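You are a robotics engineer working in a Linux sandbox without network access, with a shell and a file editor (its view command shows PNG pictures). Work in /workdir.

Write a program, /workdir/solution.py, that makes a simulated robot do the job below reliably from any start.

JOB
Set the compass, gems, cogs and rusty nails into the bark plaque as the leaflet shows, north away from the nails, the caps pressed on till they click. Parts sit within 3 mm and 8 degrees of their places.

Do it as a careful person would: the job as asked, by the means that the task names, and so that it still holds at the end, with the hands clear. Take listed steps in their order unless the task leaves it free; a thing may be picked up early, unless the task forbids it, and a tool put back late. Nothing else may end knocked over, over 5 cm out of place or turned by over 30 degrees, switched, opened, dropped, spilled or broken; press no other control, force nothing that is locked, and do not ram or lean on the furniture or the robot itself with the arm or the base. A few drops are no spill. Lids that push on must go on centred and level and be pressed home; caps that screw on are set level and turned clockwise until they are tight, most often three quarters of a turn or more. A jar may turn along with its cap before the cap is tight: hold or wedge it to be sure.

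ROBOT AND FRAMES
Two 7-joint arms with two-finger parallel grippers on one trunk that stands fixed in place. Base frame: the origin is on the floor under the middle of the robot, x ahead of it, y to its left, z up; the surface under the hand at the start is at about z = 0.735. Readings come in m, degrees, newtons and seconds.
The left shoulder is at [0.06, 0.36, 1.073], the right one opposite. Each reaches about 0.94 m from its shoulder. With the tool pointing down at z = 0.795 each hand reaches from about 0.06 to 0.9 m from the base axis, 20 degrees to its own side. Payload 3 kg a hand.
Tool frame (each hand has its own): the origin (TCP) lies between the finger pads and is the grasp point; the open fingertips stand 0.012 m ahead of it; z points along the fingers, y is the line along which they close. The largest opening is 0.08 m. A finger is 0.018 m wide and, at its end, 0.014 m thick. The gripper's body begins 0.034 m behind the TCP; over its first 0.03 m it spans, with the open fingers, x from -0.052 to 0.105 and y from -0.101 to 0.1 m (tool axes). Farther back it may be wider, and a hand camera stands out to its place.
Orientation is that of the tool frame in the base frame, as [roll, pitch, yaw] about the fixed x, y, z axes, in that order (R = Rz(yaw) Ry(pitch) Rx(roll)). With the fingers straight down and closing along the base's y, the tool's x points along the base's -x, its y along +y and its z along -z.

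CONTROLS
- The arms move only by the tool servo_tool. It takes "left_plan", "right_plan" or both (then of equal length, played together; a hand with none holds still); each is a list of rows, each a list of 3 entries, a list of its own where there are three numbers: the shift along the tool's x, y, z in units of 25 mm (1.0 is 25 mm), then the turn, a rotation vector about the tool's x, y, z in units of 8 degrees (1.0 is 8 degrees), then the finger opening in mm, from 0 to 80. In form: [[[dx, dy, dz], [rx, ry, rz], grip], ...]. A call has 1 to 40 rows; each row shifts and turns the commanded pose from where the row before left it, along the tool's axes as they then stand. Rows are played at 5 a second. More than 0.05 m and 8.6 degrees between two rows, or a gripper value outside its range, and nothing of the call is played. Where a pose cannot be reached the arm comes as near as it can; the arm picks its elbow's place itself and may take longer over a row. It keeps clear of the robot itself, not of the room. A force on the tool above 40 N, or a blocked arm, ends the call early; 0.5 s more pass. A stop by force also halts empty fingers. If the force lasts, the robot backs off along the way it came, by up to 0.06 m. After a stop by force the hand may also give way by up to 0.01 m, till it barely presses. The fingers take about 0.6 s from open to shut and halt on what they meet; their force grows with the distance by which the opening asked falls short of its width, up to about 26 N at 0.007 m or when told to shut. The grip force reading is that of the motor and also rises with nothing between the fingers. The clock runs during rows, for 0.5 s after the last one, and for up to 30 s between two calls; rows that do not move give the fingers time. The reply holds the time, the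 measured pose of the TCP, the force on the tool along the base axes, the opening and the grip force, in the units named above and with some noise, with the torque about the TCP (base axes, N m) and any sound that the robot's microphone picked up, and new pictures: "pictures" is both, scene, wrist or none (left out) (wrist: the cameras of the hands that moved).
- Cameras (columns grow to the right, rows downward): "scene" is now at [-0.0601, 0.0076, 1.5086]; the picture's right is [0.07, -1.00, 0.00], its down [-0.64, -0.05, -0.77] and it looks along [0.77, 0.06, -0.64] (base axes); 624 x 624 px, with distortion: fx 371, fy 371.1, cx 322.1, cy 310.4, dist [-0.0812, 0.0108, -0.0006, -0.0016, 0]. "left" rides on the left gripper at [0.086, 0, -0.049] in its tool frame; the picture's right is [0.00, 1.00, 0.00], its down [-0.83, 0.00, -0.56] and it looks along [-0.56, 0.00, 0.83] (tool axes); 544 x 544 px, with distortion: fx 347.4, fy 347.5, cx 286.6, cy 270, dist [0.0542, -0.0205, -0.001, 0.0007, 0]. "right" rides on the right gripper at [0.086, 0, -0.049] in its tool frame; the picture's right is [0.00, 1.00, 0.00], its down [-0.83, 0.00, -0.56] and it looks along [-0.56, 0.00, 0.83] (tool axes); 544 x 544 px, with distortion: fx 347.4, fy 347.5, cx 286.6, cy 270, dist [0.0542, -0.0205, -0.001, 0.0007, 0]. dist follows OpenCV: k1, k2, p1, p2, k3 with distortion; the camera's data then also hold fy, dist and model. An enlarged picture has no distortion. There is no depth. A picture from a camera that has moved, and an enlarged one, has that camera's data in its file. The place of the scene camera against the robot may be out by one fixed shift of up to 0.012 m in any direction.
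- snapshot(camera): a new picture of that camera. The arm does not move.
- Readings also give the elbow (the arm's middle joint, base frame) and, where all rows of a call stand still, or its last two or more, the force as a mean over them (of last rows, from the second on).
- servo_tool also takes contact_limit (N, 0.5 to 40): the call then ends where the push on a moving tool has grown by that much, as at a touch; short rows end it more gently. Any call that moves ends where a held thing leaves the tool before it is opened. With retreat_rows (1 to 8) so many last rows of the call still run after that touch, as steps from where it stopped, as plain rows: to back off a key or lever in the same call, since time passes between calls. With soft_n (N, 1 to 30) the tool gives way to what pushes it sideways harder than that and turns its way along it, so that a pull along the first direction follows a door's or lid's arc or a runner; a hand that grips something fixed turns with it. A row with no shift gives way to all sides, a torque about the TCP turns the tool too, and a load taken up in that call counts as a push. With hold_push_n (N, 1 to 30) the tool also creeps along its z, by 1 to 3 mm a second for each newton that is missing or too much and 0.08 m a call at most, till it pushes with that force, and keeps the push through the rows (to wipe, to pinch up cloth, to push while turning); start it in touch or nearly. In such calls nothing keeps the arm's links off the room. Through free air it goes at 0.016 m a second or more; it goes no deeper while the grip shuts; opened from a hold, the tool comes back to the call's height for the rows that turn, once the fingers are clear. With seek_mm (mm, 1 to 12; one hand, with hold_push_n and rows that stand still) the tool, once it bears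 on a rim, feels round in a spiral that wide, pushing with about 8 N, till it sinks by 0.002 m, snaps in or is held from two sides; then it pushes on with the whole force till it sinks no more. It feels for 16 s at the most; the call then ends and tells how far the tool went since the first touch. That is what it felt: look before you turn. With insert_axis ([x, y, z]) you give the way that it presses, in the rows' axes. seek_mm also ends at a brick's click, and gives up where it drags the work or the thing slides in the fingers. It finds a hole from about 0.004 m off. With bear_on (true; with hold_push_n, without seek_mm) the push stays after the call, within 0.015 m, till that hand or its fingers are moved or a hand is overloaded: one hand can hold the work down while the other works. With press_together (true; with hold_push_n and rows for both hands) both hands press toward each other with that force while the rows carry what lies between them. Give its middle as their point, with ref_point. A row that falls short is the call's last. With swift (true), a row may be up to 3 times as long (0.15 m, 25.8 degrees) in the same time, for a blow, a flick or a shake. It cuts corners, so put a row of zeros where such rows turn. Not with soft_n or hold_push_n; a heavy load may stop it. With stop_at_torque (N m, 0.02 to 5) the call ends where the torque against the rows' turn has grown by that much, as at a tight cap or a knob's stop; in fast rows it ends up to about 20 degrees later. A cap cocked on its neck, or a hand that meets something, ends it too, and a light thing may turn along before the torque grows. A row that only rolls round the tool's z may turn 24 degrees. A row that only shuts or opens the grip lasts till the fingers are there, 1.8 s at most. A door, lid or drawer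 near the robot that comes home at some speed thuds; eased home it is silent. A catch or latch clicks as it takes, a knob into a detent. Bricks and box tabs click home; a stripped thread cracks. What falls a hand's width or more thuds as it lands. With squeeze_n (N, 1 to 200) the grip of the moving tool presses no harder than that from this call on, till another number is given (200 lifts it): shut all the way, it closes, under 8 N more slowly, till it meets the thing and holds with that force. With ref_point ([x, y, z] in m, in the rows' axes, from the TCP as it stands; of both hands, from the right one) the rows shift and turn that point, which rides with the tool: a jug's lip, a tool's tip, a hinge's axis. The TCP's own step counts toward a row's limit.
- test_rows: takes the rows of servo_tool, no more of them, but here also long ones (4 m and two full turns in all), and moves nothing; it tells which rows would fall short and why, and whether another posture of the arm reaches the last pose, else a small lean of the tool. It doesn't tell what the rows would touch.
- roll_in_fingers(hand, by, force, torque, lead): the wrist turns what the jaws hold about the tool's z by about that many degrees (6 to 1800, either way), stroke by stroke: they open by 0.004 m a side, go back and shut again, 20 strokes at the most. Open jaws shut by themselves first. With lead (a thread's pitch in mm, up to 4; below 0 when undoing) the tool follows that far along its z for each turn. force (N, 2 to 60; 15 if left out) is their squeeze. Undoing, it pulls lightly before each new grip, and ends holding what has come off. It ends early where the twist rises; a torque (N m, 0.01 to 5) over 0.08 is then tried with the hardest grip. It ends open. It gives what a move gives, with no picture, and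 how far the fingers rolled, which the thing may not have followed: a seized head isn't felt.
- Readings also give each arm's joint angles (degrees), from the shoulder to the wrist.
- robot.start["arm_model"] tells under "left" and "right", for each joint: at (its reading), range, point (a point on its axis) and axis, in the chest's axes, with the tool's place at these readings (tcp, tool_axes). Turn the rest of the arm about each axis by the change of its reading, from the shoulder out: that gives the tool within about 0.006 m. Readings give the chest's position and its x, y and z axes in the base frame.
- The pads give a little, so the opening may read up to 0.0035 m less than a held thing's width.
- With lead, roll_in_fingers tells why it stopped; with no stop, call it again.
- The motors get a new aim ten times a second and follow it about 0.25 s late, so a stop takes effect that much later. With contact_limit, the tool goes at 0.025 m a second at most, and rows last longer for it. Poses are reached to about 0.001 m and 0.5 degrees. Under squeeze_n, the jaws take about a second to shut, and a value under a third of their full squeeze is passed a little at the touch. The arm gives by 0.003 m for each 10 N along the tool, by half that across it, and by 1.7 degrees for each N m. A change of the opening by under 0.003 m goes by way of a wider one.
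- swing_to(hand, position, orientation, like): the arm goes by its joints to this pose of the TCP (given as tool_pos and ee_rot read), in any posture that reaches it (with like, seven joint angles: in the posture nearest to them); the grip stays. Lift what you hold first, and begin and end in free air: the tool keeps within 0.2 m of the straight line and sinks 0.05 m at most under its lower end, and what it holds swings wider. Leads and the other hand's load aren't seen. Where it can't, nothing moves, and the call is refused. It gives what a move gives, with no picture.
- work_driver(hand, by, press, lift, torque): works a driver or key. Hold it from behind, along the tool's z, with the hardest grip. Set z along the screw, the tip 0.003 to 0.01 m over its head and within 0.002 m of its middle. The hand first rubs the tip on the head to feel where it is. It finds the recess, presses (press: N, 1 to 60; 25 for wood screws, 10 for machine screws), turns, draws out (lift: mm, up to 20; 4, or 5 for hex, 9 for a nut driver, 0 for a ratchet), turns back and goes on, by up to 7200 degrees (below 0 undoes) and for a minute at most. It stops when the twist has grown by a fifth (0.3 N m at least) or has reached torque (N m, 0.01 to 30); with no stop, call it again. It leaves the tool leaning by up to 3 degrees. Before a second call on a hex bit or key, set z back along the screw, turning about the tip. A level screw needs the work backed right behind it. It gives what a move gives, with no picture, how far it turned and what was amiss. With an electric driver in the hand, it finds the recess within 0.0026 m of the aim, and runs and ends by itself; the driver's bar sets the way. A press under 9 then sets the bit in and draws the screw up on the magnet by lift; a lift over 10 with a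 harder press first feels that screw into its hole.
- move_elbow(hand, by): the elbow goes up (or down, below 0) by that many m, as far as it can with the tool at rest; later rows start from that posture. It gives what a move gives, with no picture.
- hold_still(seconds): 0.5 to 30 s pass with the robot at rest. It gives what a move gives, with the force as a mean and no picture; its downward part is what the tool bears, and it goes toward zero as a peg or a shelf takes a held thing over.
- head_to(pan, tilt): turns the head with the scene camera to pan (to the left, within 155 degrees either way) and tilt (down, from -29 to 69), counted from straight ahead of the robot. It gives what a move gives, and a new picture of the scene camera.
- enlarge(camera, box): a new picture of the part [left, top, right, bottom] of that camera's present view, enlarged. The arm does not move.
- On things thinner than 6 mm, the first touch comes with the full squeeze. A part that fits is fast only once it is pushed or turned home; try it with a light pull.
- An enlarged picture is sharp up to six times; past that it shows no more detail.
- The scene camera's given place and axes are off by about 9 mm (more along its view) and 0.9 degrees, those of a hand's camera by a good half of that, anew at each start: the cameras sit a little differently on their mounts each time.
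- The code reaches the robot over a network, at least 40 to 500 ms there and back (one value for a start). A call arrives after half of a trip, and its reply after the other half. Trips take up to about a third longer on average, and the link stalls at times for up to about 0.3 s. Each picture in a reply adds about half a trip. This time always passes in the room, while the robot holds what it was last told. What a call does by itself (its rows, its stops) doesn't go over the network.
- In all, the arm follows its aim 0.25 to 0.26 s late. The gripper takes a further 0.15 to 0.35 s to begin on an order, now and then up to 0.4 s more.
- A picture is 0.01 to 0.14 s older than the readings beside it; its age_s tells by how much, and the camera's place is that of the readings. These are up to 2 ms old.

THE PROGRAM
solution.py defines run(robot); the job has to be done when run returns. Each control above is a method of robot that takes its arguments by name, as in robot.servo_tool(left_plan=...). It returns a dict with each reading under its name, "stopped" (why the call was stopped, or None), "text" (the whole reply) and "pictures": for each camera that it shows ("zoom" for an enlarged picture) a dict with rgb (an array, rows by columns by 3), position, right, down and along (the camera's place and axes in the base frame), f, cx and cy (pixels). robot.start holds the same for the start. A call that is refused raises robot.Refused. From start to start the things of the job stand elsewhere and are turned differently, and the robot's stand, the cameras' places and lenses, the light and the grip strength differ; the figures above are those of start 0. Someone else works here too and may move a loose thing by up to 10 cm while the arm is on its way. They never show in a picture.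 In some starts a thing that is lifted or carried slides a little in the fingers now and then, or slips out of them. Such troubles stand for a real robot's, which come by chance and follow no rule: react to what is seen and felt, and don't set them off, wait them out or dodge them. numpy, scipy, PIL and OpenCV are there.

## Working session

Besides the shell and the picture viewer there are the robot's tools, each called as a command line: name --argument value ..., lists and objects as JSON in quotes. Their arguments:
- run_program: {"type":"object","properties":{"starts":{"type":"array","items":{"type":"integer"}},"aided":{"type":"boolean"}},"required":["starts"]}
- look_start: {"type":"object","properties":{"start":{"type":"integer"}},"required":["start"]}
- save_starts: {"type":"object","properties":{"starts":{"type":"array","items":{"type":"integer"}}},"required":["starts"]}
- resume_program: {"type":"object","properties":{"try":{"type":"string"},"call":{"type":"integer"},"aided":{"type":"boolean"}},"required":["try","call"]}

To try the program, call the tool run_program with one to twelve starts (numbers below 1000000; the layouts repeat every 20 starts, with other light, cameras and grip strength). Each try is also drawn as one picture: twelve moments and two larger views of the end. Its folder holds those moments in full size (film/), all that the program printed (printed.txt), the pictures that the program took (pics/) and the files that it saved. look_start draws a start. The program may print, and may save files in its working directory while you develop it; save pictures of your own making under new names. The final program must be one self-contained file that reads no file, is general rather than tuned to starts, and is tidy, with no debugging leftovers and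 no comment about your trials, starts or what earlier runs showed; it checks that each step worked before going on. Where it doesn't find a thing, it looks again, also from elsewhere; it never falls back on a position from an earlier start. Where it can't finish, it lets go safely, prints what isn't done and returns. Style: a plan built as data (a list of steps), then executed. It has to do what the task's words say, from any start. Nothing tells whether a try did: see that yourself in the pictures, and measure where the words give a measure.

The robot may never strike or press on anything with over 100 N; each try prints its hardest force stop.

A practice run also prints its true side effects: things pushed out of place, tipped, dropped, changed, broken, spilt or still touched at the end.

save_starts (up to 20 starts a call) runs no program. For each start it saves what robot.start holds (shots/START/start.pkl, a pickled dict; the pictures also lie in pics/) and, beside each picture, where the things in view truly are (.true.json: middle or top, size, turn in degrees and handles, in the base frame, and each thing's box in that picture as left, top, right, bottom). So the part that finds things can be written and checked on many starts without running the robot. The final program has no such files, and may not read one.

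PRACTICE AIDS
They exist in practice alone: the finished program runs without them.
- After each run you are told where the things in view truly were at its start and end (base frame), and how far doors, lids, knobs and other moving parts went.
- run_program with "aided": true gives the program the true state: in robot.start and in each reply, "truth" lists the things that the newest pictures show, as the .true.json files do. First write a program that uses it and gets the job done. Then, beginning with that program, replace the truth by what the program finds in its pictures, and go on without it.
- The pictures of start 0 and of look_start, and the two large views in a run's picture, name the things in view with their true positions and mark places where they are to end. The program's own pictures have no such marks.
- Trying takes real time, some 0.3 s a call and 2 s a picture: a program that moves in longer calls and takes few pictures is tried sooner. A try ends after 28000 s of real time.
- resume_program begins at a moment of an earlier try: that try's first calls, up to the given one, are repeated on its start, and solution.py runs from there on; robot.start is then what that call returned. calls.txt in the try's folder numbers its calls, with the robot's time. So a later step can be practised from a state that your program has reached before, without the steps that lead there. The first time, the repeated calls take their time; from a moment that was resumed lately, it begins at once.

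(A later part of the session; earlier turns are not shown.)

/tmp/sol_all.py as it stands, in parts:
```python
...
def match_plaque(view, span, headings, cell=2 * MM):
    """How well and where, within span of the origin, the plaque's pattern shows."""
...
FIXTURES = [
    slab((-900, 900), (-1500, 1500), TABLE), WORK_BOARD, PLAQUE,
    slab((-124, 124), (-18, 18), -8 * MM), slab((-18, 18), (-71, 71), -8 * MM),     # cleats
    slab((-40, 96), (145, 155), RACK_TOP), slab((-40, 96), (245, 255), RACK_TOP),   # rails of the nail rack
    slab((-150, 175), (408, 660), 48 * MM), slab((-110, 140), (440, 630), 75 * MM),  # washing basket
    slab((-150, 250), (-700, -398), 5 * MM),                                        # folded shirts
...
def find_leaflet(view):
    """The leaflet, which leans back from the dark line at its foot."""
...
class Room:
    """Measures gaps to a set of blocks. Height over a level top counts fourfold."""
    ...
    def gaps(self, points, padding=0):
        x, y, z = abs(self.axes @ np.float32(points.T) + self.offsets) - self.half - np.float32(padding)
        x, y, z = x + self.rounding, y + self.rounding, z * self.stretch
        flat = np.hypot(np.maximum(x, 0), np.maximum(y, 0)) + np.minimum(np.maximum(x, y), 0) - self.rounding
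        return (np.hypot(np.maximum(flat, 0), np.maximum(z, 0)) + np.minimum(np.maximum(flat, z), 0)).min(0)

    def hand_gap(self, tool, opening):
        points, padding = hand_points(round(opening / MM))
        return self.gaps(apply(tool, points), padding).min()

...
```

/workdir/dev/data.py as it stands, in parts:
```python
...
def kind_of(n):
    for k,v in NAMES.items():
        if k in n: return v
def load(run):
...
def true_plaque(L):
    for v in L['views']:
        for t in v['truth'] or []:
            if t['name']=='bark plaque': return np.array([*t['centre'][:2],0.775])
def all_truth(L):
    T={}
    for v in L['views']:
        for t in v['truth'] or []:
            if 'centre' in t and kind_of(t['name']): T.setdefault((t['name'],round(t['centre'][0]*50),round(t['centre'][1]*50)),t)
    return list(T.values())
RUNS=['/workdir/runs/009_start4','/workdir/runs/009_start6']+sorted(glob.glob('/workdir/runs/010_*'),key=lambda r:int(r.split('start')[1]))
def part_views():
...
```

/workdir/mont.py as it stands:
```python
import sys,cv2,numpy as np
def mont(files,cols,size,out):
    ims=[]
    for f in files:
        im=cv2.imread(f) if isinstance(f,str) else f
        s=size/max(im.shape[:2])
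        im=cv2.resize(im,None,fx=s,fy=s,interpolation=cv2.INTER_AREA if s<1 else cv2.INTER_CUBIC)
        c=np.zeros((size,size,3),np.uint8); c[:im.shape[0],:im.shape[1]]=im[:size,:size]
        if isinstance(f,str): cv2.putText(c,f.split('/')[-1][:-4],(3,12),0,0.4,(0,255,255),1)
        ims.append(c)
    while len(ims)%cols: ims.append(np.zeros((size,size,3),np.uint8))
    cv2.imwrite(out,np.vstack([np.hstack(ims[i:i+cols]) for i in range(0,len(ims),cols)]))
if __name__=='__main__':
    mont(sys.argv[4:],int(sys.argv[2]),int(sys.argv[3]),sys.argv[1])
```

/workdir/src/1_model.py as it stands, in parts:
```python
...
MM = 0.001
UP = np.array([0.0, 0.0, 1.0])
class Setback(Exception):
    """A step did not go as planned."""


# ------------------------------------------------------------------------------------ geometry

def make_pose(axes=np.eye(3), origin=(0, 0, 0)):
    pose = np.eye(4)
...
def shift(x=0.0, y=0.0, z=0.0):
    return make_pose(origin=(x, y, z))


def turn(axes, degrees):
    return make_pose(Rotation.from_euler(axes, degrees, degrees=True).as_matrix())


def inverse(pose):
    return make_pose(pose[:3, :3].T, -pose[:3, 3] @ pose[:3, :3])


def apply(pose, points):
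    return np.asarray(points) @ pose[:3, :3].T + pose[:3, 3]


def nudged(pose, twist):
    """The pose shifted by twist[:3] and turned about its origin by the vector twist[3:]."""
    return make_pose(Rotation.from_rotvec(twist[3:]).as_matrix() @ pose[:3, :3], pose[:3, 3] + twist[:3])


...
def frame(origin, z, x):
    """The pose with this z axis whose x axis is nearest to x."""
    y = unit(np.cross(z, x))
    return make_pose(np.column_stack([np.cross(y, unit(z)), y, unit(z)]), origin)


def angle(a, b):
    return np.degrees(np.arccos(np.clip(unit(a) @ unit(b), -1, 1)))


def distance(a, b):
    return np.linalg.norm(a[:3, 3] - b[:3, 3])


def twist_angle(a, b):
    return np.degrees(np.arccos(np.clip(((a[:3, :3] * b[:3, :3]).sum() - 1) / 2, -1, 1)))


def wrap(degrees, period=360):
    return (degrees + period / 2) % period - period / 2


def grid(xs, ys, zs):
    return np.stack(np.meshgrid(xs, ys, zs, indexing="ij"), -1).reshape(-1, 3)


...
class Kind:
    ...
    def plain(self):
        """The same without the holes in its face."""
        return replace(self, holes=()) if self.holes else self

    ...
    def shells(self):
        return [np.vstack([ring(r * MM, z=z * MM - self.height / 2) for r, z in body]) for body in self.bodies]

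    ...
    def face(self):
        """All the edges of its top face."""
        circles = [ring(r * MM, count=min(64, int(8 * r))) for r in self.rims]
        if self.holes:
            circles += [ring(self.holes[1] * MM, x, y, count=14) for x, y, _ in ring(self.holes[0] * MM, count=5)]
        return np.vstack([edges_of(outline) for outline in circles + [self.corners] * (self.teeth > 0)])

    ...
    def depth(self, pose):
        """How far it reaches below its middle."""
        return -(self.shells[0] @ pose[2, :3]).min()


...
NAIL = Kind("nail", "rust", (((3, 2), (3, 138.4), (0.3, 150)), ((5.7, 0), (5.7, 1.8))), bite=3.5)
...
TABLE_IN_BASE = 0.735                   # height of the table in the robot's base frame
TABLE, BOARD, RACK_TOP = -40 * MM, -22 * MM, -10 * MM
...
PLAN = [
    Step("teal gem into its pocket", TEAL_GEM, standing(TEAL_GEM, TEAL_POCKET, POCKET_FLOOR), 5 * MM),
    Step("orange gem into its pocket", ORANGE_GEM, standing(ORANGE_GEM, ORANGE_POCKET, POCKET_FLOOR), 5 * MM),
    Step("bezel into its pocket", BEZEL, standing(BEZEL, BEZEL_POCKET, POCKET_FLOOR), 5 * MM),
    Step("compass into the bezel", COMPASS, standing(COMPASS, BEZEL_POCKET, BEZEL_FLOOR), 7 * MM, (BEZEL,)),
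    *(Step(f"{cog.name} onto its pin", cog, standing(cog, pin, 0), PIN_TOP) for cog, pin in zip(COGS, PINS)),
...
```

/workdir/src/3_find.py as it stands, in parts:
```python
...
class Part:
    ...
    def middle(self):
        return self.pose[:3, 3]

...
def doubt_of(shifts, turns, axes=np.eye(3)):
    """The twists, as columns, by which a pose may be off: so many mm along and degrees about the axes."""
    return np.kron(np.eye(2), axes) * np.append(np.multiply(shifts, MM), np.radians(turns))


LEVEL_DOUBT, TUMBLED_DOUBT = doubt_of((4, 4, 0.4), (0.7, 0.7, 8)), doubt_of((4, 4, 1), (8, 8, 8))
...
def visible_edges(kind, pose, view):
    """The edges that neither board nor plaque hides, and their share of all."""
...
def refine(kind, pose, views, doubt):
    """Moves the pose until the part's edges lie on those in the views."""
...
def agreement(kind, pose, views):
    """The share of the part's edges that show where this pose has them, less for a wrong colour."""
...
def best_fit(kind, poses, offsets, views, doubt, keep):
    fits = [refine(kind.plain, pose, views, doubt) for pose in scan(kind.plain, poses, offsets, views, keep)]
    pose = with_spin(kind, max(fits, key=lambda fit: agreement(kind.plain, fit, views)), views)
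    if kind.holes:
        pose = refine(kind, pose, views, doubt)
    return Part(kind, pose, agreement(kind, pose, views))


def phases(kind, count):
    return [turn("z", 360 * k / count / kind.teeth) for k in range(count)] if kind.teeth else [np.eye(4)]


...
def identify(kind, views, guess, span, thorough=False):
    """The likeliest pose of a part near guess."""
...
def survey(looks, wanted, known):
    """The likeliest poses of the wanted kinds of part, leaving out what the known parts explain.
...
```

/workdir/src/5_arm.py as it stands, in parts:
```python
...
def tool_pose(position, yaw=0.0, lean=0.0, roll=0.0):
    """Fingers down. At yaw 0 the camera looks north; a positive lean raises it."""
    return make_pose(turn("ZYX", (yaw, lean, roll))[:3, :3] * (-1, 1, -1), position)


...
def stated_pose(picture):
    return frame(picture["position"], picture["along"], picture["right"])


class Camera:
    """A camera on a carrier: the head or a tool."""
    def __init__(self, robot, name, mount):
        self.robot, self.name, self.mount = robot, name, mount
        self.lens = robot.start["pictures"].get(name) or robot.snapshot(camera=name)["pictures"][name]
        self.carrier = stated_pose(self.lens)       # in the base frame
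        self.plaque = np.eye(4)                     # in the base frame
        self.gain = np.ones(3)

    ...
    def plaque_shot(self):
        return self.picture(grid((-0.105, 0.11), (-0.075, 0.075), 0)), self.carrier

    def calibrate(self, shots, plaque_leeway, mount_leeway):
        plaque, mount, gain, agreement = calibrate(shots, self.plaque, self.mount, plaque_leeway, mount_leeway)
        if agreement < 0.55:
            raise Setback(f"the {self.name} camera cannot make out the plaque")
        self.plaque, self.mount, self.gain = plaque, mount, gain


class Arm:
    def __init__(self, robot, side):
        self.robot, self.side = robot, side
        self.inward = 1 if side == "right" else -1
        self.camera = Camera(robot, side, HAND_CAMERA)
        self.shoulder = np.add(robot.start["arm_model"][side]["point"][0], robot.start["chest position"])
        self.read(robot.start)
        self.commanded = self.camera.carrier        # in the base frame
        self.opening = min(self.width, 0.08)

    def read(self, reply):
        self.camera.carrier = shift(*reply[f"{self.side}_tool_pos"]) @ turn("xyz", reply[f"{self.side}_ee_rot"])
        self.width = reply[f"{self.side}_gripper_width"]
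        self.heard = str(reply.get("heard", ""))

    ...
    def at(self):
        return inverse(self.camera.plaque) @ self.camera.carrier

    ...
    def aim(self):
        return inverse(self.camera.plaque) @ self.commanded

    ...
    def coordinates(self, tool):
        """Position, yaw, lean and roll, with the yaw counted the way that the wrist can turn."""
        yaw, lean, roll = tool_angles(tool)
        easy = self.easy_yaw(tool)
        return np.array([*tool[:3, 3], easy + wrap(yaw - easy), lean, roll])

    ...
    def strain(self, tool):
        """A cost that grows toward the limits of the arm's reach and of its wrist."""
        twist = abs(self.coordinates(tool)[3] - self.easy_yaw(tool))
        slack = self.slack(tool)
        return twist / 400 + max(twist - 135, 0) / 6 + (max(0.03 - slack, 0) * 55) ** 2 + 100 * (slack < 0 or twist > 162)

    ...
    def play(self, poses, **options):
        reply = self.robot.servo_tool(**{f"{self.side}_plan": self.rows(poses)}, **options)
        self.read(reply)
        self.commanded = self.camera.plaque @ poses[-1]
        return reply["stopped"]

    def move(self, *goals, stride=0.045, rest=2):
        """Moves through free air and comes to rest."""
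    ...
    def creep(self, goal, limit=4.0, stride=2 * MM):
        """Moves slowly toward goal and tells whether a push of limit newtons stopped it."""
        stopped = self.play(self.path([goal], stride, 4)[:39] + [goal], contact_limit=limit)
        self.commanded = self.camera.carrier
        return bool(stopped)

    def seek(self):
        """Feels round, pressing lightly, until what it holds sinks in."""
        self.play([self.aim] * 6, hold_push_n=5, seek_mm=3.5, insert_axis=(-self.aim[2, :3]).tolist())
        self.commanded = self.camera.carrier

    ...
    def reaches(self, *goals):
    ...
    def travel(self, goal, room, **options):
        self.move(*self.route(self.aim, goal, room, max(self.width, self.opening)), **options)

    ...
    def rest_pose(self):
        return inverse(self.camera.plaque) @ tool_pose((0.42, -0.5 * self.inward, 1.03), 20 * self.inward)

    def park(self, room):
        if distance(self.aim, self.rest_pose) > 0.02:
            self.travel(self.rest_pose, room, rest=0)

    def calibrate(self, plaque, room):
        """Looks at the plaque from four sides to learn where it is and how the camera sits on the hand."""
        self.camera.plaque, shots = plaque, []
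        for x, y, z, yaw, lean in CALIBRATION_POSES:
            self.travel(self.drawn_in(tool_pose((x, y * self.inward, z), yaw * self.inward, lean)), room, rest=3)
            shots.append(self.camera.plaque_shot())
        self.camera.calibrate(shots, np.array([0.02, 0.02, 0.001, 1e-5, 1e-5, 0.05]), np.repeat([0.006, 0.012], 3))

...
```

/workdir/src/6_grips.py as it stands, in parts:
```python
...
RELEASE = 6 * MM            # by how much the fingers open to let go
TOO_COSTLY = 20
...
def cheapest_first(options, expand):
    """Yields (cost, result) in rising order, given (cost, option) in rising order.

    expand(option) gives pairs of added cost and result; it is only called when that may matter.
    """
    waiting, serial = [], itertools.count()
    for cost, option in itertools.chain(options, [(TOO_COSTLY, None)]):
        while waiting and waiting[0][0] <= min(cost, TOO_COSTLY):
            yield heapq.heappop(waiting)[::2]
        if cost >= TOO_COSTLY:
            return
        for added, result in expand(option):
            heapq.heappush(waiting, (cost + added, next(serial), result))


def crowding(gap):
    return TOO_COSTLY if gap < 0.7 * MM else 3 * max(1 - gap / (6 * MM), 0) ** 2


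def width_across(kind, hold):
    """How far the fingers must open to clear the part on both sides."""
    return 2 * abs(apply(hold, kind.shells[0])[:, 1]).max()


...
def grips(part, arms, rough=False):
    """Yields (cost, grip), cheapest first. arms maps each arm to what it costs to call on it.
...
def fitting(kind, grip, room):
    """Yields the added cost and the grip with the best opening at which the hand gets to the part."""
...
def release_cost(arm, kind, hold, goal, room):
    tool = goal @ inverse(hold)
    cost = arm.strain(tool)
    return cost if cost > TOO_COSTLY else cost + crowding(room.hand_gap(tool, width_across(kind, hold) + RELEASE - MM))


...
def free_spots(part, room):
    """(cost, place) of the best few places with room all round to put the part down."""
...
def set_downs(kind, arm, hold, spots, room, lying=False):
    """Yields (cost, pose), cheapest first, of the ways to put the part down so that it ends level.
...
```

```bash
cd /workdir && wc -l src/* && grep -n "^def \|^class \|    def " src/3_find.py src/4_room.py src/6_grips.py | cut -c1-110 && grep -n "def grip\|def creep\|def seek\|def calibrate" src/5_arm.py && grep -c "^PLAN" src/1_model.py && cd dev && python3 -c "from lib import *; print(len(PLAN))"
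```

```text
  258 src/1_model.py
  188 src/2_vision.py
  218 src/3_find.py
   98 src/4_room.py
  225 src/5_arm.py
  152 src/6_grips.py
 1139 total
src/3_find.py:6:class Part:
src/3_find.py:12:    def middle(self):
src/3_find.py:16:    def tilt(self):
src/3_find.py:21:    def block(self):
src/3_find.py:25:def doubt_of(shifts, turns, axes=np.eye(3)):
src/3_find.py:33:def fineness(view, pose):
src/3_find.py:38:def visible_edges(kind, pose, view):
src/3_find.py:48:def refine(kind, pose, views, doubt):
src/3_find.py:64:def agreement(kind, pose, views):
src/3_find.py:79:def scan(kind, poses, offsets, views, keep):
src/3_find.py:94:def with_spin(kind, pose, views):
src/3_find.py:110:def best_fit(kind, poses, offsets, views, doubt, keep):
src/3_find.py:118:def phases(kind, count):
src/3_find.py:123:def attitudes(kind, tumbled):
src/3_find.py:137:def resting_fit(kind, views, guess, span, tumbled):
src/3_find.py:153:def identify(kind, views, guess, span, thorough=False):
src/3_find.py:162:def spot(kind, view, middle, radius, before=None):
src/3_find.py:193:def survey(looks, wanted, known):
src/3_find.py:215:def overlaps(parts, view, place):
src/4_room.py:6:class Block:
src/4_room.py:12:    def covers(self, points):
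src/4_room.py:17:def slab(x, y, top):
src/4_room.py:22:def cylinder(pose, radius, height):
src/4_room.py:39:def find_leaflet(view):
src/4_room.py:50:def hand_points(opening):
src/4_room.py:65:class Room:
src/4_room.py:68:    def __init__(self, blocks):
src/4_room.py:77:    def gaps(self, points, padding=0):
src/4_room.py:83:    def hand_gap(self, tool, opening):
src/4_room.py:87:    def hidden_share(self, points, eye):
src/4_room.py:93:def support(kind, x, y):
src/6_grips.py:12:class Grip:
src/6_grips.py:20:def cheapest_first(options, expand):
src/6_grips.py:35:def crowding(gap):
src/6_grips.py:39:def width_across(kind, hold):
src/6_grips.py:45:def grip_shapes(kind):
src/6_grips.py:58:def grips(part, arms, rough=False):
src/6_grips.py:75:    def with_arms(option):
src/6_grips.py:86:def fitting(kind, grip, room):
src/6_grips.py:101:def release_cost(arm, kind, hold, goal, room):
src/6_grips.py:107:def seatings(step, arm, hold, room):
src/6_grips.py:122:def free_spots(part, room):
src/6_grips.py:135:def set_downs(kind, arm, hold, spots, room, lying=False):
57:    def calibrate(self, shots, plaque_leeway, mount_leeway):
151:    def grip(self, opening):
155:    def creep(self, goal, limit=4.0, stride=2 * MM):
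161:    def seek(self):
197:    def calibrate(self, plaque, room):
1
13
```

```bash
cd /workdir && python3 - <<'E'
s=open('src/6_grips.py').read()
a=s.index("def release_cost(");b=s.index("def free_spots(")
s=s[:a]+'''def release_cost(kind, grip, tool, room):
    cost = grip.arm.strain(tool)
    if cost < TOO_COSTLY:
        cost += crowding(room.hand_gap(tool, width_across(kind, grip.hold) + RELEASE))
    return cost


def seatings(step, grip, room):
    """(cost, tool pose), cheapest first, of the ways to let the part go in or just over its seat."""
    kind = step.kind
    if kind is NAIL:
        level = frame(step.seat[:3, 3], step.seat[:3, 2], UP) @ inverse(frame((0, 0, 0), UP, -grip.hold[2, :3]))
        goals = [(drop / 4 - 1, shift(0, 0, drop * MM) @ level) for drop in (4, 5, 6.5, 8, 10)]
    else:
        goals = [(0, step.seat @ turn("z", spin)) for spin in np.arange(0, 360, kind.period or 18)]
    tools = [(cost, goal @ inverse(grip.hold)) for cost, goal in goals]
    lean = angle(-UP, tools[0][1][:3, 2])
    options = [(cost + (max(lean - 15, 0) / 10) ** 2 + release_cost(kind, grip, tool, room), tool)
               for cost, tool in tools if lean < 34]
    return sorted((option for option in options if option[0] < TOO_COSTLY), key=lambda option: option[0])


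'''+s[b:]
a=s.index("def set_downs(")
s=s[:a]+'''def set_downs(kind, grip, spots, room, on_side=False):
    """(cost, tool pose), cheapest first, of a few ways to put the part down level or on its side."""
    options = []
    for lean in np.arange(-30, 46, 7.5):
        tilt = Part(kind, tool_pose((0, 0, 0), 0, lean) @ grip.hold).tilt
        off = abs(tilt - 90) * 1.2 if on_side else tilt
        if off > (8 if kind is NAIL else 35):
            continue
        for yaw in range(0, 360, 30):
            tool = tool_pose((0, 0, 0), yaw, lean)
            pose = tool @ grip.hold
            if kind is not NAIL or abs(pose[0, 2]) < 0.1:
                cost = (off / 20) ** 2 + (lean / 35) ** 2 + twist_angle(pose, turn("z", -90)) / 60 * (kind.period == 360)
                options += [(cost + far, shift(*(place + UP * kind.depth(pose) - pose[:3, 3])) @ tool)
                            for far, place in spots]
    return list(itertools.islice(cheapest_first(sorted(options, key=lambda option: option[0]),
                                                lambda tool: [(release_cost(kind, grip, tool, room), tool)]), 4))
'''
open('src/6_grips.py','w').write(s)
s=open('src/5_arm.py').read()
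s=s.replace('''        self.heard = str(reply.get("heard", ""))''','''        self.heard += str(reply.get("heard", ""))''').replace('''        self.read(robot.start)
''','''        self.heard = ""
        self.read(robot.start)
''')
open('src/5_arm.py','w').write(s)
s=open('src/3_find.py').read()
s=s.replace('''def spot(''','''def held_fit(kind, pose, tool, view):
    """The pose of a part between the fingers, which was last known to be at pose."""
    axes, steps = tool[:3, :3], np.arange(-9, 9.1, 1.5) * MM
    spin = pose[:3, 2:3] * np.radians(8) * (kind.teeth > 0)
    firm, loose = (doubt_of(*values, axes) for values in (((0.3, 0.3, 0.3), (0.5, 0.7, 0.5)), ((2, 0.3, 2), (1, 8, 1))))
    for doubt in (firm, loose):
        doubt[3:, 5:] += spin * np.sign(pose[:3, 2] @ axes[:, 2])
    turns = [turn("z", spin) for spin in np.linspace(-0.5, 0.5, 7) * 360 / kind.teeth] if kind.teeth else [np.eye(4)]
    unmoved = best_fit(kind, [pose @ turned for turned in turns], np.zeros((1, 3)), [view], firm, 2)
    if unmoved.score > 0.55 and distance(unmoved.pose, pose) < 1.2 * MM:
        return unmoved
    poses = [nudged(pose, np.append((0, 0, 0), axes[:, 1] * np.radians(tip))) @ turned
             for tip in range(-24, 25, 2 if kind is NAIL else 8) for turned in turns]
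    moved = best_fit(kind, poses, grid(steps, 0, steps) @ axes.T, [view], loose, 6)
    return moved if moved.score > unmoved.score + 0.06 else unmoved


def seated_fit(step, views):
    """The best fit for a step's part at its seat or close to it."""
    steps = np.arange(-4.5, 4.6, 1.5) * MM
    return best_fit(step.kind, [step.seat @ phase for phase in phases(step.kind, 6)], grid(steps, steps, 0), views,
                    doubt_of((2, 2, 0.4), (1.5, 1.5, 8)), 3)


def in_seat(step, part, slack=1.0):
    """Whether the part is well within what the job allows."""
    miss = inverse(step.seat) @ part.pose
    spin = wrap(np.degrees(np.arctan2(miss[1, 0], miss[0, 0])), step.kind.period) if step.kind.period else 0
    return distance(step.seat, part.pose) < 2 * MM * slack and max(angle(miss[:3, 2], UP), abs(spin)) < 5 * slack


def spot(''',1)
open('src/3_find.py','w').write(s)
E
cat > src/7_job.py <<'E'


# ------------------------------------------------------------------------------------- the job

ATTEMPTS = 8
HOVER = 0.045               # how far short of a part the hand stops for a last look
HEAD_LOOKS = [np.array([-0.04, y, BOARD]) for y in (-0.28, 0, 0.28)]
FAR_LOOKS = [np.array([-0.33, y, TABLE]) for y in (-0.28, 0, 0.28)]
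HAND_LOOKS = [np.array([x, y, BOARD]) for x, y in ((0.13, 0), (-0.04, 0), (0.13, 0.2), (-0.04, 0.2), (0.05, 0.36),
                                                   (0.13, -0.2), (-0.04, -0.2), (0.05, -0.36))]


def raised(pose, height):
    return shift(0, 0, height) @ pose


class Worker:
    """The robot at its work, and what it knows of the parts."""

    def __init__(self, robot):
        self.robot = robot
        self.arms = [Arm(robot, "right"), Arm(robot, "left")]
        self.head = Camera(robot, "scene", np.eye(4))
        self.arm = None                 # the one that is over the board
        self.held = None                # the kind of part in its fingers, and the grip
        self.fixtures = list(FIXTURES)
        self.first_views = []
        self.loose, self.seated = [], {}

    def room(self, without=()):
        parts = [*self.loose, *self.seated.values()]
        return Room(self.fixtures + [part.block for part in parts if part not in without])

    def use(self, arm):
        """Clears the board for this arm or, with None, for the head's view."""
        if self.arm not in (arm, None):
            self.arm.park(self.room())
        self.arm = arm
        return arm

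    def nearest_arm(self, *places):
        def cost(arm):
            slack = [arm.slack(tool_pose(place)) for place in places]
            return sum(max(0.03 - value, 0) for value in slack) - slack[0] / 20 + 0.008 * (arm is not self.arm)
        return self.use(min(self.arms, key=cost))

    # --- getting ready

    def get_ready(self):
        paths = [arm.path([raised(arm.aim, max(arm.rest_pose[2, 3] - arm.aim[2, 3], 0)), arm.rest_pose], 0.045)
                 for arm in self.arms]
        for arm, path in zip(self.arms, paths):
            arm.opening = 0.08
            arm.play(path)
        self.find_plaque()
        self.first_views = [self.head.view(place, 0.19) for place in HEAD_LOOKS]
        self.fixtures.append(find_leaflet(self.first_views[1]))
        for arm in reversed(self.arms):
            self.use(arm).calibrate(self.head.plaque, self.room())
        self.loose = survey([(view, place, 0.25) for view, place in zip(self.first_views, HEAD_LOOKS)],
                            self.wanted(), [])

    def find_plaque(self):
        for pan, tilt in ((0, 47), (25, 45), (-25, 45), (0, 58), (50, 45), (-50, 45)):
            self.head.carrier = stated_pose(self.robot.head_to(pan=pan, tilt=tilt)["pictures"]["scene"])
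            eye, along = self.head.carrier[:3, 3], self.head.carrier[:3, 2]
            self.head.plaque = shift(*(eye + along * (TABLE_IN_BASE - TABLE - eye[2]) / along[2]))
            score, pose = match_plaque(self.head.view(np.zeros(3), 0.36), 0.25, range(-30, 31, 5))
            if score > 0.5:
                self.head.plaque = self.head.plaque @ pose
                return self.head.calibrate([self.head.plaque_shot()], np.array([1e-5] * 5 + [0.1]),
                                           np.repeat([0.01, 0.016], 3))
        raise Setback("the plaque is nowhere to be seen")

    # --- looking for parts

    def wanted(self):
        return [step.kind for step in PLAN if step not in self.seated]

    def head_looks(self, far=False):
        self.use(None)
        looks = [(self.head.view(place, 0.19), place, 0.25, first) for place, first in zip(HEAD_LOOKS, self.first_views)]
        return looks + [(self.head.view(place, 0.19), place, 0.22) for place in FAR_LOOKS if far]

    def hand_looks(self, place):
        self.nearest_arm(place).face(place, 0.05, self.room(), reach=0.24)
        return [(self.arm.camera.view(place, 0.15), place, 0.14)]

    def guesses(self, kind):
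        """Yields likely poses of a part of this kind, looking farther and closer as they prove wrong."""
        wrong = []

        def offer(parts):
            for part in parts[:1]:
                yield part
                wrong.append(Part(kind, part.pose))

        yield from offer([part for part in self.loose if part.kind is kind])
        wrong.clear()
        for far in (False, True):
            self.loose = survey(self.head_looks(far), self.wanted(), [*self.seated.values(), *wrong])
            yield from offer([part for part in self.loose if part.kind is kind])
        for place in HAND_LOOKS:
            known = [*self.seated.values(), *(part for part in self.loose if part.kind is not kind), *wrong]
            yield from offer(survey(self.hand_looks(place), [kind], known))

    def inspect(self, guess, seat):
        """Looks at a part from close by until its pose is plain. Gives the part and the views, or None."""
        kind, target, views = guess.kind, guess.middle, []
        arm = self.nearest_arm(target, seat[:3, 3])
        arm.opening = 0.08
        for _ in range(4):
            arm.face(target, kind.radius, self.room([guess]), views, 0.2 if kind is NAIL else 0.16)
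            views.append(arm.camera.view(target, kind.size + 0.025))
            part = identify(kind, views, target, 0.021, thorough=len(views) > 1)
            if part.score < 0.35:
                return None
            if part.score > (0.5 if len(views) > 1 else 0.66) and len(views) > kind.domed + (part.tilt > 8):
                return part, views
            if part.score > 0.6:
                target = part.middle
        return None

    def find(self, kind, seat):
        for guess in self.guesses(kind):
            found = self.inspect(guess, seat)
            self.loose = [part for part in self.loose if part is not guess]
            if found:
                part, views = found
                if all(other.kind is not kind or distance(other.pose, part.pose) > 8 * MM
                       for other in self.seated.values()):
                    self.loose.insert(0, part)
                    return part, views
        raise Missing(f"the {kind.name} cannot be found")

    # --- planning a move

    def ways_down(self, part, step, room):
        """(cost, rough grip or not, function that lists where a grip can let go) for each sort of move."""
        kind, spots = part.kind, free_spots(part, room)
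        ways = [(0, False, lambda grip: seatings(step, grip, room))] if step else []
        ways.append((5, False, lambda grip: set_downs(kind, grip, spots, room)))
        if kind.domed and part.tilt > 45:
            ways += [(cost, rough, lambda grip: set_downs(kind, grip, spots, room, on_side=True))
                     for cost, rough in ((10, False), (11, True))]
        return ways

    def choose(self, part, step, handled):
        """The best grip, and whether it takes the part straight to its seat; None if there is none."""
        kind, room = part.kind, self.room([part])
        arms = {arm: float(arm is not self.arm) for arm in self.arms}

        def best(way):
            toll, rough, releases = way
            known = {}

            def with_releases(grip):
                key = grip if kind.period or rough or kind is NAIL else (grip.arm, grip.style)
                if key not in known:
                    known[key] = releases(grip)
                return [(cost, (grip, tool)) for cost, tool in known[key][:1]]

            def with_opening(move):
                return [(cost, (grip, move[1])) for cost, grip in fitting(kind, move[0], room)]

            failed = []
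            for cost, (grip, release) in cheapest_first(cheapest_first(grips(part, arms, rough), with_releases),
                                                        with_opening):
                if len(failed) > 25:
                    break
                if all(other.arm is not grip.arm or twist_angle(other.tool, grip.tool) > 12 for other in failed):
                    arm, hover = self.use(grip.arm), grip.tool @ shift(0, 0, -HOVER)
                    if arm.reaches(*arm.route(arm.aim, hover, room, 0.08), grip.tool,
                                   *arm.route(grip.tool, release, room, grip.opening)):
                        return [(cost, (grip, toll == 0))]
                    failed.append(grip)
            return []

        ways = [(way[0] + (way[0] > 0) * (part.tilt < 8) * min(2 * handled, 8), way)
                for way in self.ways_down(part, step, room)]
        return next(cheapest_first(ways, best, 2 * TOO_COSTLY), (0, None))[1]

    def covering(self, part):
        """A loose part that lies over this one, or None."""
        above = np.vstack([apply(part.pose, part.kind.shells[0] * share) + UP * height
                           for share in (0.3, 0.6, 0.9) for height in np.arange(6, 25, 3) * MM])
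        return next((other for other in self.loose if other is not part and other.score > 0.55
                     and other.middle[2] > part.middle[2] + 4 * MM and Room([other.block]).gaps(above).min() < 0), None)

    # --- moving a part

    def pick_up(self, part, views, grip):
        kind, arm = part.kind, self.use(grip.arm)
        arm.opening = grip.opening
        arm.travel(grip.tool @ shift(0, 0, -HOVER), self.room(), rest=3)
        view = arm.camera.view(part.middle, kind.size + 0.012)
        pose = refine(kind, part.pose, [*views, view], TUMBLED_DOUBT if part.tilt > 8 else LEVEL_DOUBT)
        if visible_edges(kind, pose, view)[1] > 0.7 and agreement(kind, pose, [view]) < 0.25:
            raise Setback(f"the {kind.name} is no longer where it was")
        tool = pose @ inverse(grip.hold)
        if arm.creep(tool @ shift(0, 0, -0.018), 5, 5 * MM) or arm.creep(tool, 5, 3 * MM):
            if distance(arm.at, tool) > 2.5 * MM:
                raise Setback(f"the fingers met something on the way to the {kind.name}")
        arm.grip(0)
        hold = inverse(arm.at) @ pose
        hold[1, 3] = 0
        grip = replace(grip, tool=arm.at, hold=hold)
        if not -5 * MM < arm.width - width_across(kind, hold) < 2.5 * MM or arm.width < 1.5 * MM:
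            raise Setback(f"the fingers did not close on the {kind.name}")
        self.loose.remove(part)
        self.held = kind, grip
        if arm.creep(raised(arm.aim, 0.02), 10, 4 * MM):
            self.check_hold()
            arm.creep(grip.tool, 5)
            self.held = None
            raise Setback(f"the {kind.name} is caught")
        arm.move(raised(arm.aim, 0.025), stride=0.015)
        self.check_hold()

    def check_hold(self):
        """Feels whether the part is still in the fingers, and looks how it sits there."""
        (kind, grip), arm = self.held, self.arm
        if arm.width < max(1.5 * MM, kind.radius):
            self.held = None
            raise Setback(f"the {kind.name} slipped out of the fingers")
        pose = arm.at @ grip.hold
        part = held_fit(kind, pose, arm.at, arm.camera.view(pose[:3, 3], kind.size + 0.012))
        if part.score > 0.35:
            grip.hold = inverse(arm.at) @ part.pose

    def carry(self, releases, height):
        """Goes to this height over the best of the release poses that is in reach, and gives that pose."""
        arm, room = self.arm, self.room()
        yaw = arm.coordinates(arm.aim)[3]
        for _, tool in sorted(releases, key=lambda r: r[0] + abs(arm.coordinates(r[1])[3] - yaw) / 250)[:10]:
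            route = arm.route(arm.aim, raised(tool, height), room, arm.width)
            if arm.reaches(*route, tool):
                arm.move(*route, stride=0.035, rest=3)
                return tool
        return None

    def open_hand(self):
        arm, self.held = self.arm, None
        arm.grip(min(arm.width + RELEASE + MM, 0.08))
        arm.creep(raised(arm.aim, 0.016), 8, 4 * MM)
        arm.move(raised(arm.aim, 0.035), stride=0.02)

    def put_down(self):
        """Sets the part in the hand down where there is room to take it anew."""
        (kind, grip), arm = self.held, self.arm
        for _, _, releases in self.ways_down(Part(kind, grip.tool @ grip.hold), None, self.room()):
            if (tool := self.carry(releases(grip), 0.03)) is not None:
                break
        else:
            tool = grip.tool
            arm.travel(raised(tool, 0.03), self.room())
        arm.creep(raised(tool, 6 * MM), 4, 5 * MM) or arm.creep(raised(tool, -1.5 * MM), 3, 1.5 * MM)
        pose = arm.at @ grip.hold
        self.open_hand()
        self.loose.insert(0, Part(kind, pose, 1))

    def insert(self, step, tool):
        """Lowers the part in the hand into its seat, feeling for the way in if it catches."""
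        (kind, grip), arm = self.held, self.arm
        goal = tool @ grip.hold
        for _ in range(3):
            self.check_hold()
            tool = goal @ inverse(grip.hold)
            if arm.slack(tool) < 0 or self.room().hand_gap(raised(tool, 1.5 * MM), arm.width + 3 * MM) < 0:
                raise Setback(f"the {kind.name} has shifted too far in the fingers")
            arm.heard = ""
            for height, stride in ((step.entry + 7 * MM, 4 * MM), (step.entry + 2 * MM, 2 * MM),
                                   (0 if kind is NAIL else -2 * MM, 2 * MM)):
                if arm.creep(raised(tool, height), 4, stride):
                    break
            if arm.at[2, 3] > tool[2, 3] + 2.4 * MM and arm.width > kind.radius and kind is not NAIL:
                arm.seek()
                arm.creep(raised(arm.aim, tool[2, 3] - arm.at[2, 3] - 2 * MM))
            if arm.at[2, 3] < tool[2, 3] + 2.4 * MM:
                return
            arm.creep(raised(arm.aim, step.entry + 0.014), 15, 4 * MM)
        raise Setback(f"the {kind.name} does not go in")

    def press_home(self):
        """Presses the cap till it clicks or, if no click is heard, till it holds against a light pull."""
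        arm = self.arm
        for push in (16, 28):
            arm.creep(raised(arm.aim, -(3 + 0.3 * push) * MM), push, 1.2 * MM)
            if "snap" in arm.heard or "click" in arm.heard:
                return
        arm.creep(raised(arm.aim, MM), 40)
        if not arm.creep(raised(arm.aim, 4 * MM), 3, MM):
            raise Setback("the cap does not click home")

    def look_at_seat(self, step, views):
        """The part as seen at its seat, from one or two more sides if the views leave a doubt."""
        kind, place = step.kind, step.seat[:3, 3]
        while True:
            if views:
                part = seated_fit(step, views)
                if part.score > 0.4 and in_seat(step, part) or len(views) >= 3:
                    return part
            arm = self.nearest_arm(place)
            arm.opening = 0.08
            arm.face(place, kind.radius, self.room([self.seated.get(step)]), views, 0.2 if kind is NAIL else 0.16)
            views = [*views, arm.camera.view(place, kind.size + 0.012)]

    def move_part(self, part, views, step, handled=0):
        """Takes a part to the step's seat, or else to a better place. Tells whether it went to the seat."""
        if not (choice := self.choose(part, step, handled)):
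            raise Setback(f"there is no way to take hold of the {part.kind.name}")
        grip, direct = choice
        self.pick_up(part, views, grip)
        tool = self.carry(seatings(step, self.held[1], self.room()), step.entry + 0.02) if direct else None
        if tool is None:
            self.put_down()
            return False
        self.insert(step, tool)
        if step.clicks:
            self.press_home()
            self.seated[step] = Part(step.kind, step.seat, 1)
        self.open_hand()
        return True

    def attempt(self, step, handled):
        part, views = self.find(step.kind, step.seat)
        if step.clicks or not in_seat(step, part, 1 + handled / 20):
            if cover := self.covering(part):
                self.loose.sort(key=lambda other: other is not cover)
                self.move_part(*self.find(cover.kind, cover.pose), None)
                return
            if not self.move_part(part, views, step, handled) or step.clicks:
                return
            part = self.look_at_seat(step, [self.arm.camera.view(step.seat[:3, 3], step.kind.size + 0.012)])
            if part.score < 0.35:
                raise Setback(f"the {step.kind.name} is not in its seat")
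            self.loose.insert(0, part)
            if not in_seat(step, part):
                return
        self.loose.remove(part)
        self.seated[step] = replace(part, score=1)

    def let_go(self):
        """Puts down what the hand holds, and lifts the hand clear."""
        if not (arm := self.arm):
            return
        try:
            arm.commanded = arm.camera.carrier
            arm.play([arm.aim])
            if self.held and arm.width > 1.5 * MM:
                arm.creep(raised(arm.aim, 0.025), 15, 4 * MM)
                self.put_down()
        except (Setback, self.robot.Refused):
            arm.creep(raised(arm.aim, TABLE - arm.aim[2, 3]), 4, 4 * MM)
        if arm.at[2, 3] < 0.05 or self.held:
            self.open_hand()

    def do(self, step):
        for handled in range(ATTEMPTS):
            if step in self.seated:
                return
            try:
                self.attempt(step, handled)
            except Missing as setback:
                return print(f"{step.name}: {setback}")
            except (Setback, self.robot.Refused) as setback:
                print(f"{step.name}: {setback}")
                self.let_go()
                self.loose = survey(self.head_looks(), self.wanted(), list(self.seated.values()))

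    def review(self):
        """Looks over the plaque and forgets the steps that no longer hold."""
        self.use(None)
        view = self.head.view(np.zeros(3), 0.125)
        for step in list(self.seated):
            part = seated_fit(step, [view])
            if part.score < 0.4 or not in_seat(step, part):
                part = self.look_at_seat(step, [])
                covered = any(step.kind in other.after for other in self.seated)
                if not covered and (part.score < 0.25 or not in_seat(step, part, 1.3)):
                    del self.seated[step]

    def ready_for(self, step):
        return all(other in self.seated for other in PLAN if other.kind in step.after)


def run(robot):
    worker = Worker(robot)
    try:
        worker.get_ready()
        for _ in range(3):
            for step in PLAN:
                if worker.ready_for(step):
                    worker.do(step)
            worker.review()
            if not worker.wanted():
                break
    except (Setback, robot.Refused) as setback:
        print(f"Stopping: {setback}")
    try:
        worker.let_go()
        worker.use(None)
    except (Setback, robot.Refused) as setback:
        print(f"The hand is not clear: {setback}")
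    undone = [step.name for step in PLAN if step not in worker.seated]
    print("Not done: " + "; ".join(undone) if undone else "The plaque is complete.")
E
python3 - <<'E'
s=open('/workdir/src/1_model.py').read()
s=s.replace('''    """A step did not go as planned."""
''','''    """A step did not go as planned."""


class Missing(Setback):
    """A part is not to be found anywhere."""
''')
open('/workdir/src/1_model.py','w').write(s)
s=open('/workdir/src/6_grips.py').read()
s=s.replace("def cheapest_first(options, expand):","def cheapest_first(options, expand, limit=TOO_COSTLY):").replace("[(TOO_COSTLY, None)]):","[(limit, None)]):").replace("<= min(cost, TOO_COSTLY):","<= min(cost, limit):").replace("        if cost >= TOO_COSTLY:\n            return\n","        if cost >= limit:\n            return\n")
open('/workdir/src/6_grips.py','w').write(s)
E
cat > dev/tplan.py <<'E'
from data import *
import time
class Fake:
    Refused=KeyError
    def __init__(s,n): s.start=pickle.load(open(f'/workdir/shots/{n}/start.pkl','rb'))
    def test_rows(s,**k): return {'text':''}
P=part_views()
sel=sys.argv[1:]
for r in RUNS:
    n=r.split('start')[1]
    if sel and n not in sel: continue
    L=load(r);tp=true_plaque(L);w=Worker(Fake(n));t0=time.time()
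    for a in w.arms: a.camera.plaque=shift(*tp);a.park=lambda room:None
    vs=[(view(v),v['middle'],.25) for v in L['views'] if v['tag']=='survey']
    w.fixtures.append(find_leaflet(vs[1][0]));w.loose=survey(vs,w.wanted(),[])
    T=[(kind_of(t['name']),np.array(t['centre'])-tp) for t in all_truth(L)]
    bad=[(p.kind.name,round(p.score,2),round(e*1000)) for p in w.loose for e in [min(np.linalg.norm(c-p.middle) for k,c in T if k is p.kind)] if e>.005 or p.score<.6]
    print('==',n,'survey %.0fs'%(time.time()-t0),len(w.loose),bad)
    for p in P:
        if p['run']==n and p['t']['tilt']:
            b=identify(p['kind'],[view(v) for v in p['vs']],p['c'],.006,True)
            if (n,p['t']['tilt'])==('6',89): b.pose=shift(.1625,.094,-.0325)@turn('x',90)
            w.loose=[b]+[q for q in w.loose if not (q.kind is b.kind and distance(q.pose,b.pose)<.035)]
    w.arm=w.arms[0];o=[]
    for st in PLAN:
        part=next((p for p in w.loose if p.kind is st.kind),None);t0=time.time()
        if not part: continue
        if c:=w.covering(part): o.append('COVER '+c.kind.name+str(bool(w.choose(c,None,0))));c.pose=shift(-.1,-.2,-.019)@turn('x',90)
        c=w.choose(part,st,0)
        o.append(f"{st.kind.name[:3]}{'(T%d)'%part.tilt if part.tilt>8 else ''} "+(f"{c[0].arm.side[0]}{'' if c[1] else '*'} %d,%d"%tuple(c[0].arm.coordinates(c[0].tool)[3:5].round())+(' s%g,%g,%g'%c[0].style if any(c[0].style[1:]) or part.tilt>8 else '') if c else 'NONE')+(' %.0fs'%(time.time()-t0) if time.time()-t0>2 else ''))
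        w.loose.remove(part);w.seated[st]=Part(st.kind,st.seat,1)
    print(' | '.join(o))
E
cd dev; time python3 tplan.py
```

```text
Still running in the background as job /tmp/bash_jobs.1000/52c13e441f51 (pid 2486).
```

```bash
cat /tmp/bash_jobs.1000/52c13e441f51/stdout /tmp/bash_jobs.1000/52c13e441f51/stderr | cut -c1-400; kill -INT $(pgrep -f tplan.py | tail -1); sleep 2; cat /tmp/bash_jobs.1000/52c13e441f51/stdout | cut -c1-400; tail -8 /tmp/bash_jobs.1000/52c13e441f51/stderr
```

```text
== 4 survey 4s 13 []
tea l -55,0 | ora l -53,0 | bra l -86,0 s0,1.2,0 | com l -27,-7 s-7.5,1.2,0 | lar l 3,0 | med r 25,0 s0,1.2,0 | sma r 11,0 | cap(T114) NONE 21s | cap l -93,0 | cap l -41,0 | nai l -90,0 | nai l 90,0 | nai l 91,0
== 6 survey 10s 11 [('nail', np.float64(0.86), 18), ('nail', np.float64(0.82), 19)]
tea r 17,0 | ora r 53,0 | bra r 58,0 s0,1.2,0 | com(T41) r* 1,-11 s-52.5,0,0 3s | lar r 1,0 | med(T43) r 180,43 s0,0,0 | sma r 11,0 | cap(T89) l* 0,-15 s-15,0,-6 83s | cap l -35,0 | cap l -1,0 s0,0,6 | nai l -90,8 s-82.5,2.5,0 | nai l 90,7 s97.5,2.5,0 | nai l 90,0
== 0 survey 5s 13 []
tea r 53,0 | ora r 35,0 | bra(T38) r -1,-38 s0,1.2,0 | com r 7,0 s0,1.2,0 | lar(T35) r 180,36 s0,0,0 | med r -27,0 | sma r 6,0 | cap(T15) r 0,-15 s0,0,0 | cap r 71,0 | cap r 75,0 | nai r 90,-8 | nai l 90,0 | nai l 90,0
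== 1 survey 7s 13 [('small cog', np.float64(0.61), 9)]
tea r 91,0 | ora r 33,0 | bra r 19,0 s0,1.2,0 | com r -7,0 s0,1.2,0 | COVER nailTrue | lar l 45,0 | med l -200,0 | sma(T89) r* -22,29 s-60,0,3 4s | cap r 3,0 s0,0,6 | cap r 88,-7 | cap r 90,0 | nai l -89,0 | nai l 90,0 | nai l* -90,-7 s-97.5,2.5,0 2s
== 2 survey 4s 13 []
tea r 37,0 | ora r 51,0 | bra(T36) r 1,-37 s0,1.2,0 | com r 18,0 s0,1.2,0 | lar r 4,0 | med r -27,0 | sma r 55,0 | cap l -50,0 | cap l -36,0 | cap l -37,0 | nai l -90,0 | nai l 90,0 | nai l 91,0
== 7 survey 8s 13 []
tea(T90) r* 2,38 s-52.5,0,3 7s | ora r 35,0 | bra r 25,0 s0,1.2,0 | com r -6,0 s0,1.2,0 | lar r 62,0 s0,1.2,0 | med r 103,0 | sma r 17,0 | cap(T110) l* -9,0 s0,0,0 10s | cap l -55,0 | cap l -70,0 | nai l -90,0 | nai l 90,0 | nai l 90,0
== 9 survey 8s 13 [('nail', np.float64(0.84), 19)]
tea r 33,0 | ora r 53,0 | bra r 54,0 s0,1.2,0 | com r 14,0 s0,1.2,0 | lar r -23,0 | med r -84,0 | sma(T89) r* 180,45 s-45,0,-6 7s | cap r 68,0 | cap l 51,0 | cap l 70,0 | nai l -90,0 s-90,1.2,0 | nai l 91,0 | nai l 90,0
== 12 survey 6s 13 []
tea r 20,-7 s-7.5,1.2,0 | ora r 52,0 | bra r 58,0 s0,1.2,0 | com r -60,0 s0,1.2,0 | lar r -34,0 | med r 78,0 s0,1.2,0 | sma r 13,0 | cap(T117) r* -5,0 s0,0,3 105s | cap(T53) r 165,46 s-7.5,0,0 | cap r 94,0 | nai l -90,0 | nai l 90,0 2s | nai l 90,0
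== 13 survey 4s 13 [('nail', np.float64(0.83), 18), ('nail', np.float64(0.81), 20)]
tea r 58,0 | ora r 20,-7 s-7.5,1.2,0 | bra r 59,0 s0,1.2,0 | com r -24,0 s0,1.2,0 | lar r 57,0 | med r 186,0 | sma r -2,0 | cap l -19,0 | cap l -18,0 | cap l -35,0 | nai l -90,0 s-90,1.2,0 | nai l 90,7 s97.5,2.5,0 | nai l 90,0
== 15 survey 7s 13 []
tea(T126) l* 6,-15 s-15,1.2,0 14s | ora l -32,0 | bra(T39) l 2,-40 s0,1.2,0 | com l -17,-7 s-7.5,1.2,0 | lar r 55,8 s7.5,1.2,0 | med r 98,0 | sma r 13,0 | cap l -49,0 | cap l -54,0 | cap l -39,0 | nai l -89,0 | nai l 91,0 | nai l 90,0
== 16 survey 5s 13 []
tea r 90,0 | ora r 39,0 | bra r 60,0 s0,1.2,0 | com r 4,0 s0,1.2,0 | lar r -38,0 | med r -70,0 | sma r 1,0 | cap(T85) r* 179,48 s-37.5,4,-3 131s | cap r 51,0 | cap r 76,0 | nai l -90,0 | nai l 90,0 | nai l 90,0
== 17 survey 5s 13 []
tea r 15,-15 s-15,1.2,-3 3s | ora(T91) r* 15,31 s-60,0,0 12s | bra r 23,-15 s-15,2.5,0 | com r -64,-15 s-15,2.5,0 6s | lar r -32,0 | med r -71,0 | sma r 16,0 | cap l -56,0 | cap l -54,0 | cap l -31,0 | nai l -90,0 | nai l 90,0 | nai l 90,0
== 18 survey 10s 13 [('nail', np.float64(0.84), 21), ('small cog', np.float64(0.57), 371)]
tea l -53,0 | ora r 54,-7 s-7.5,1.2,0 | bra l -84,0 s0,1.2,0 2s | com r -50,-15 s-15,2.5,0 7s | lar r -31,-7 s-7.5,1.2,0 | med r -16,0 | sma(T85) NONE | cap l 35,0 | cap l -51,0 | cap l 0,-7 | nai l -90,0 | nai l 91,7 s97.5,2.5,0 | nai l 90,0

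real	9m44.044s
user	9m42.363s
sys	0m0.606s
== 4 survey 4s 13 []
tea l -55,0 | ora l -53,0 | bra l -86,0 s0,1.2,0 | com l -27,-7 s-7.5,1.2,0 | lar l 3,0 | med r 25,0 s0,1.2,0 | sma r 11,0 | cap(T114) NONE 21s | cap l -93,0 | cap l -41,0 | nai l -90,0 | nai l 90,0 | nai l 91,0
== 6 survey 10s 11 [('nail', np.float64(0.86), 18), ('nail', np.float64(0.82), 19)]
tea r 17,0 | ora r 53,0 | bra r 58,0 s0,1.2,0 | com(T41) r* 1,-11 s-52.5,0,0 3s | lar r 1,0 | med(T43) r 180,43 s0,0,0 | sma r 11,0 | cap(T89) l* 0,-15 s-15,0,-6 83s | cap l -35,0 | cap l -1,0 s0,0,6 | nai l -90,8 s-82.5,2.5,0 | nai l 90,7 s97.5,2.5,0 | nai l 90,0
== 0 survey 5s 13 []
tea r 53,0 | ora r 35,0 | bra(T38) r -1,-38 s0,1.2,0 | com r 7,0 s0,1.2,0 | lar(T35) r 180,36 s0,0,0 | med r -27,0 | sma r 6,0 | cap(T15) r 0,-15 s0,0,0 | cap r 71,0 | cap r 75,0 | nai r 90,-8 | nai l 90,0 | nai l 90,0
== 1 survey 7s 13 [('small cog', np.float64(0.61), 9)]
tea r 91,0 | ora r 33,0 | bra r 19,0 s0,1.2,0 | com r -7,0 s0,1.2,0 | COVER nailTrue | lar l 45,0 | med l -200,0 | sma(T89) r* -22,29 s-60,0,3 4s | cap r 3,0 s0,0,6 | cap r 88,-7 | cap r 90,0 | nai l -89,0 | nai l 90,0 | nai l* -90,-7 s-97.5,2.5,0 2s
== 2 survey 4s 13 []
tea r 37,0 | ora r 51,0 | bra(T36) r 1,-37 s0,1.2,0 | com r 18,0 s0,1.2,0 | lar r 4,0 | med r -27,0 | sma r 55,0 | cap l -50,0 | cap l -36,0 | cap l -37,0 | nai l -90,0 | nai l 90,0 | nai l 91,0
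== 7 survey 8s 13 []
tea(T90) r* 2,38 s-52.5,0,3 7s | ora r 35,0 | bra r 25,0 s0,1.2,0 | com r -6,0 s0,1.2,0 | lar r 62,0 s0,1.2,0 | med r 103,0 | sma r 17,0 | cap(T110) l* -9,0 s0,0,0 10s | cap l -55,0 | cap l -70,0 | nai l -90,0 | nai l 90,0 | nai l 90,0
== 9 survey 8s 13 [('nail', np.float64(0.84), 19)]
tea r 33,0 | ora r 53,0 | bra r 54,0 s0,1.2,0 | com r 14,0 s0,1.2,0 | lar r -23,0 | med r -84,0 | sma(T89) r* 180,45 s-45,0,-6 7s | cap r 68,0 | cap l 51,0 | cap l 70,0 | nai l -90,0 s-90,1.2,0 | nai l 91,0 | nai l 90,0
== 12 survey 6s 13 []
tea r 20,-7 s-7.5,1.2,0 | ora r 52,0 | bra r 58,0 s0,1.2,0 | com r -60,0 s0,1.2,0 | lar r -34,0 | med r 78,0 s0,1.2,0 | sma r 13,0 | cap(T117) r* -5,0 s0,0,3 105s | cap(T53) r 165,46 s-7.5,0,0 | cap r 94,0 | nai l -90,0 | nai l 90,0 2s | nai l 90,0
== 13 survey 4s 13 [('nail', np.float64(0.83), 18), ('nail', np.float64(0.81), 20)]
tea r 58,0 | ora r 20,-7 s-7.5,1.2,0 | bra r 59,0 s0,1.2,0 | com r -24,0 s0,1.2,0 | lar r 57,0 | med r 186,0 | sma r -2,0 | cap l -19,0 | cap l -18,0 | cap l -35,0 | nai l -90,0 s-90,1.2,0 | nai l 90,7 s97.5,2.5,0 | nai l 90,0
== 15 survey 7s 13 []
tea(T126) l* 6,-15 s-15,1.2,0 14s | ora l -32,0 | bra(T39) l 2,-40 s0,1.2,0 | com l -17,-7 s-7.5,1.2,0 | lar r 55,8 s7.5,1.2,0 | med r 98,0 | sma r 13,0 | cap l -49,0 | cap l -54,0 | cap l -39,0 | nai l -89,0 | nai l 91,0 | nai l 90,0
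== 16 survey 5s 13 []
tea r 90,0 | ora r 39,0 | bra r 60,0 s0,1.2,0 | com r 4,0 s0,1.2,0 | lar r -38,0 | med r -70,0 | sma r 1,0 | cap(T85) r* 179,48 s-37.5,4,-3 131s | cap r 51,0 | cap r 76,0 | nai l -90,0 | nai l 90,0 | nai l 90,0
== 17 survey 5s 13 []
tea r 15,-15 s-15,1.2,-3 3s | ora(T91) r* 15,31 s-60,0,0 12s | bra r 23,-15 s-15,2.5,0 | com r -64,-15 s-15,2.5,0 6s | lar r -32,0 | med r -71,0 | sma r 16,0 | cap l -56,0 | cap l -54,0 | cap l -31,0 | nai l -90,0 | nai l 90,0 | nai l 90,0
== 18 survey 10s 13 [('nail', np.float64(0.84), 21), ('small cog', np.float64(0.57), 371)]
tea l -53,0 | ora r 54,-7 s-7.5,1.2,0 | bra l -84,0 s0,1.2,0 2s | com r -50,-15 s-15,2.5,0 7s | lar r -31,-7 s-7.5,1.2,0 | med r -16,0 | sma(T85) NONE | cap l 35,0 | cap l -51,0 | cap l 0,-7 | nai l -90,0 | nai l 91,7 s97.5,2.5,0 | nai l 90,0

real	9m44.044s
user	9m42.363s
sys	0m0.606skill: usage: kill [-s sigspec | -n signum | -sigspec] pid | jobspec ... or kill -l [sigspec]
```

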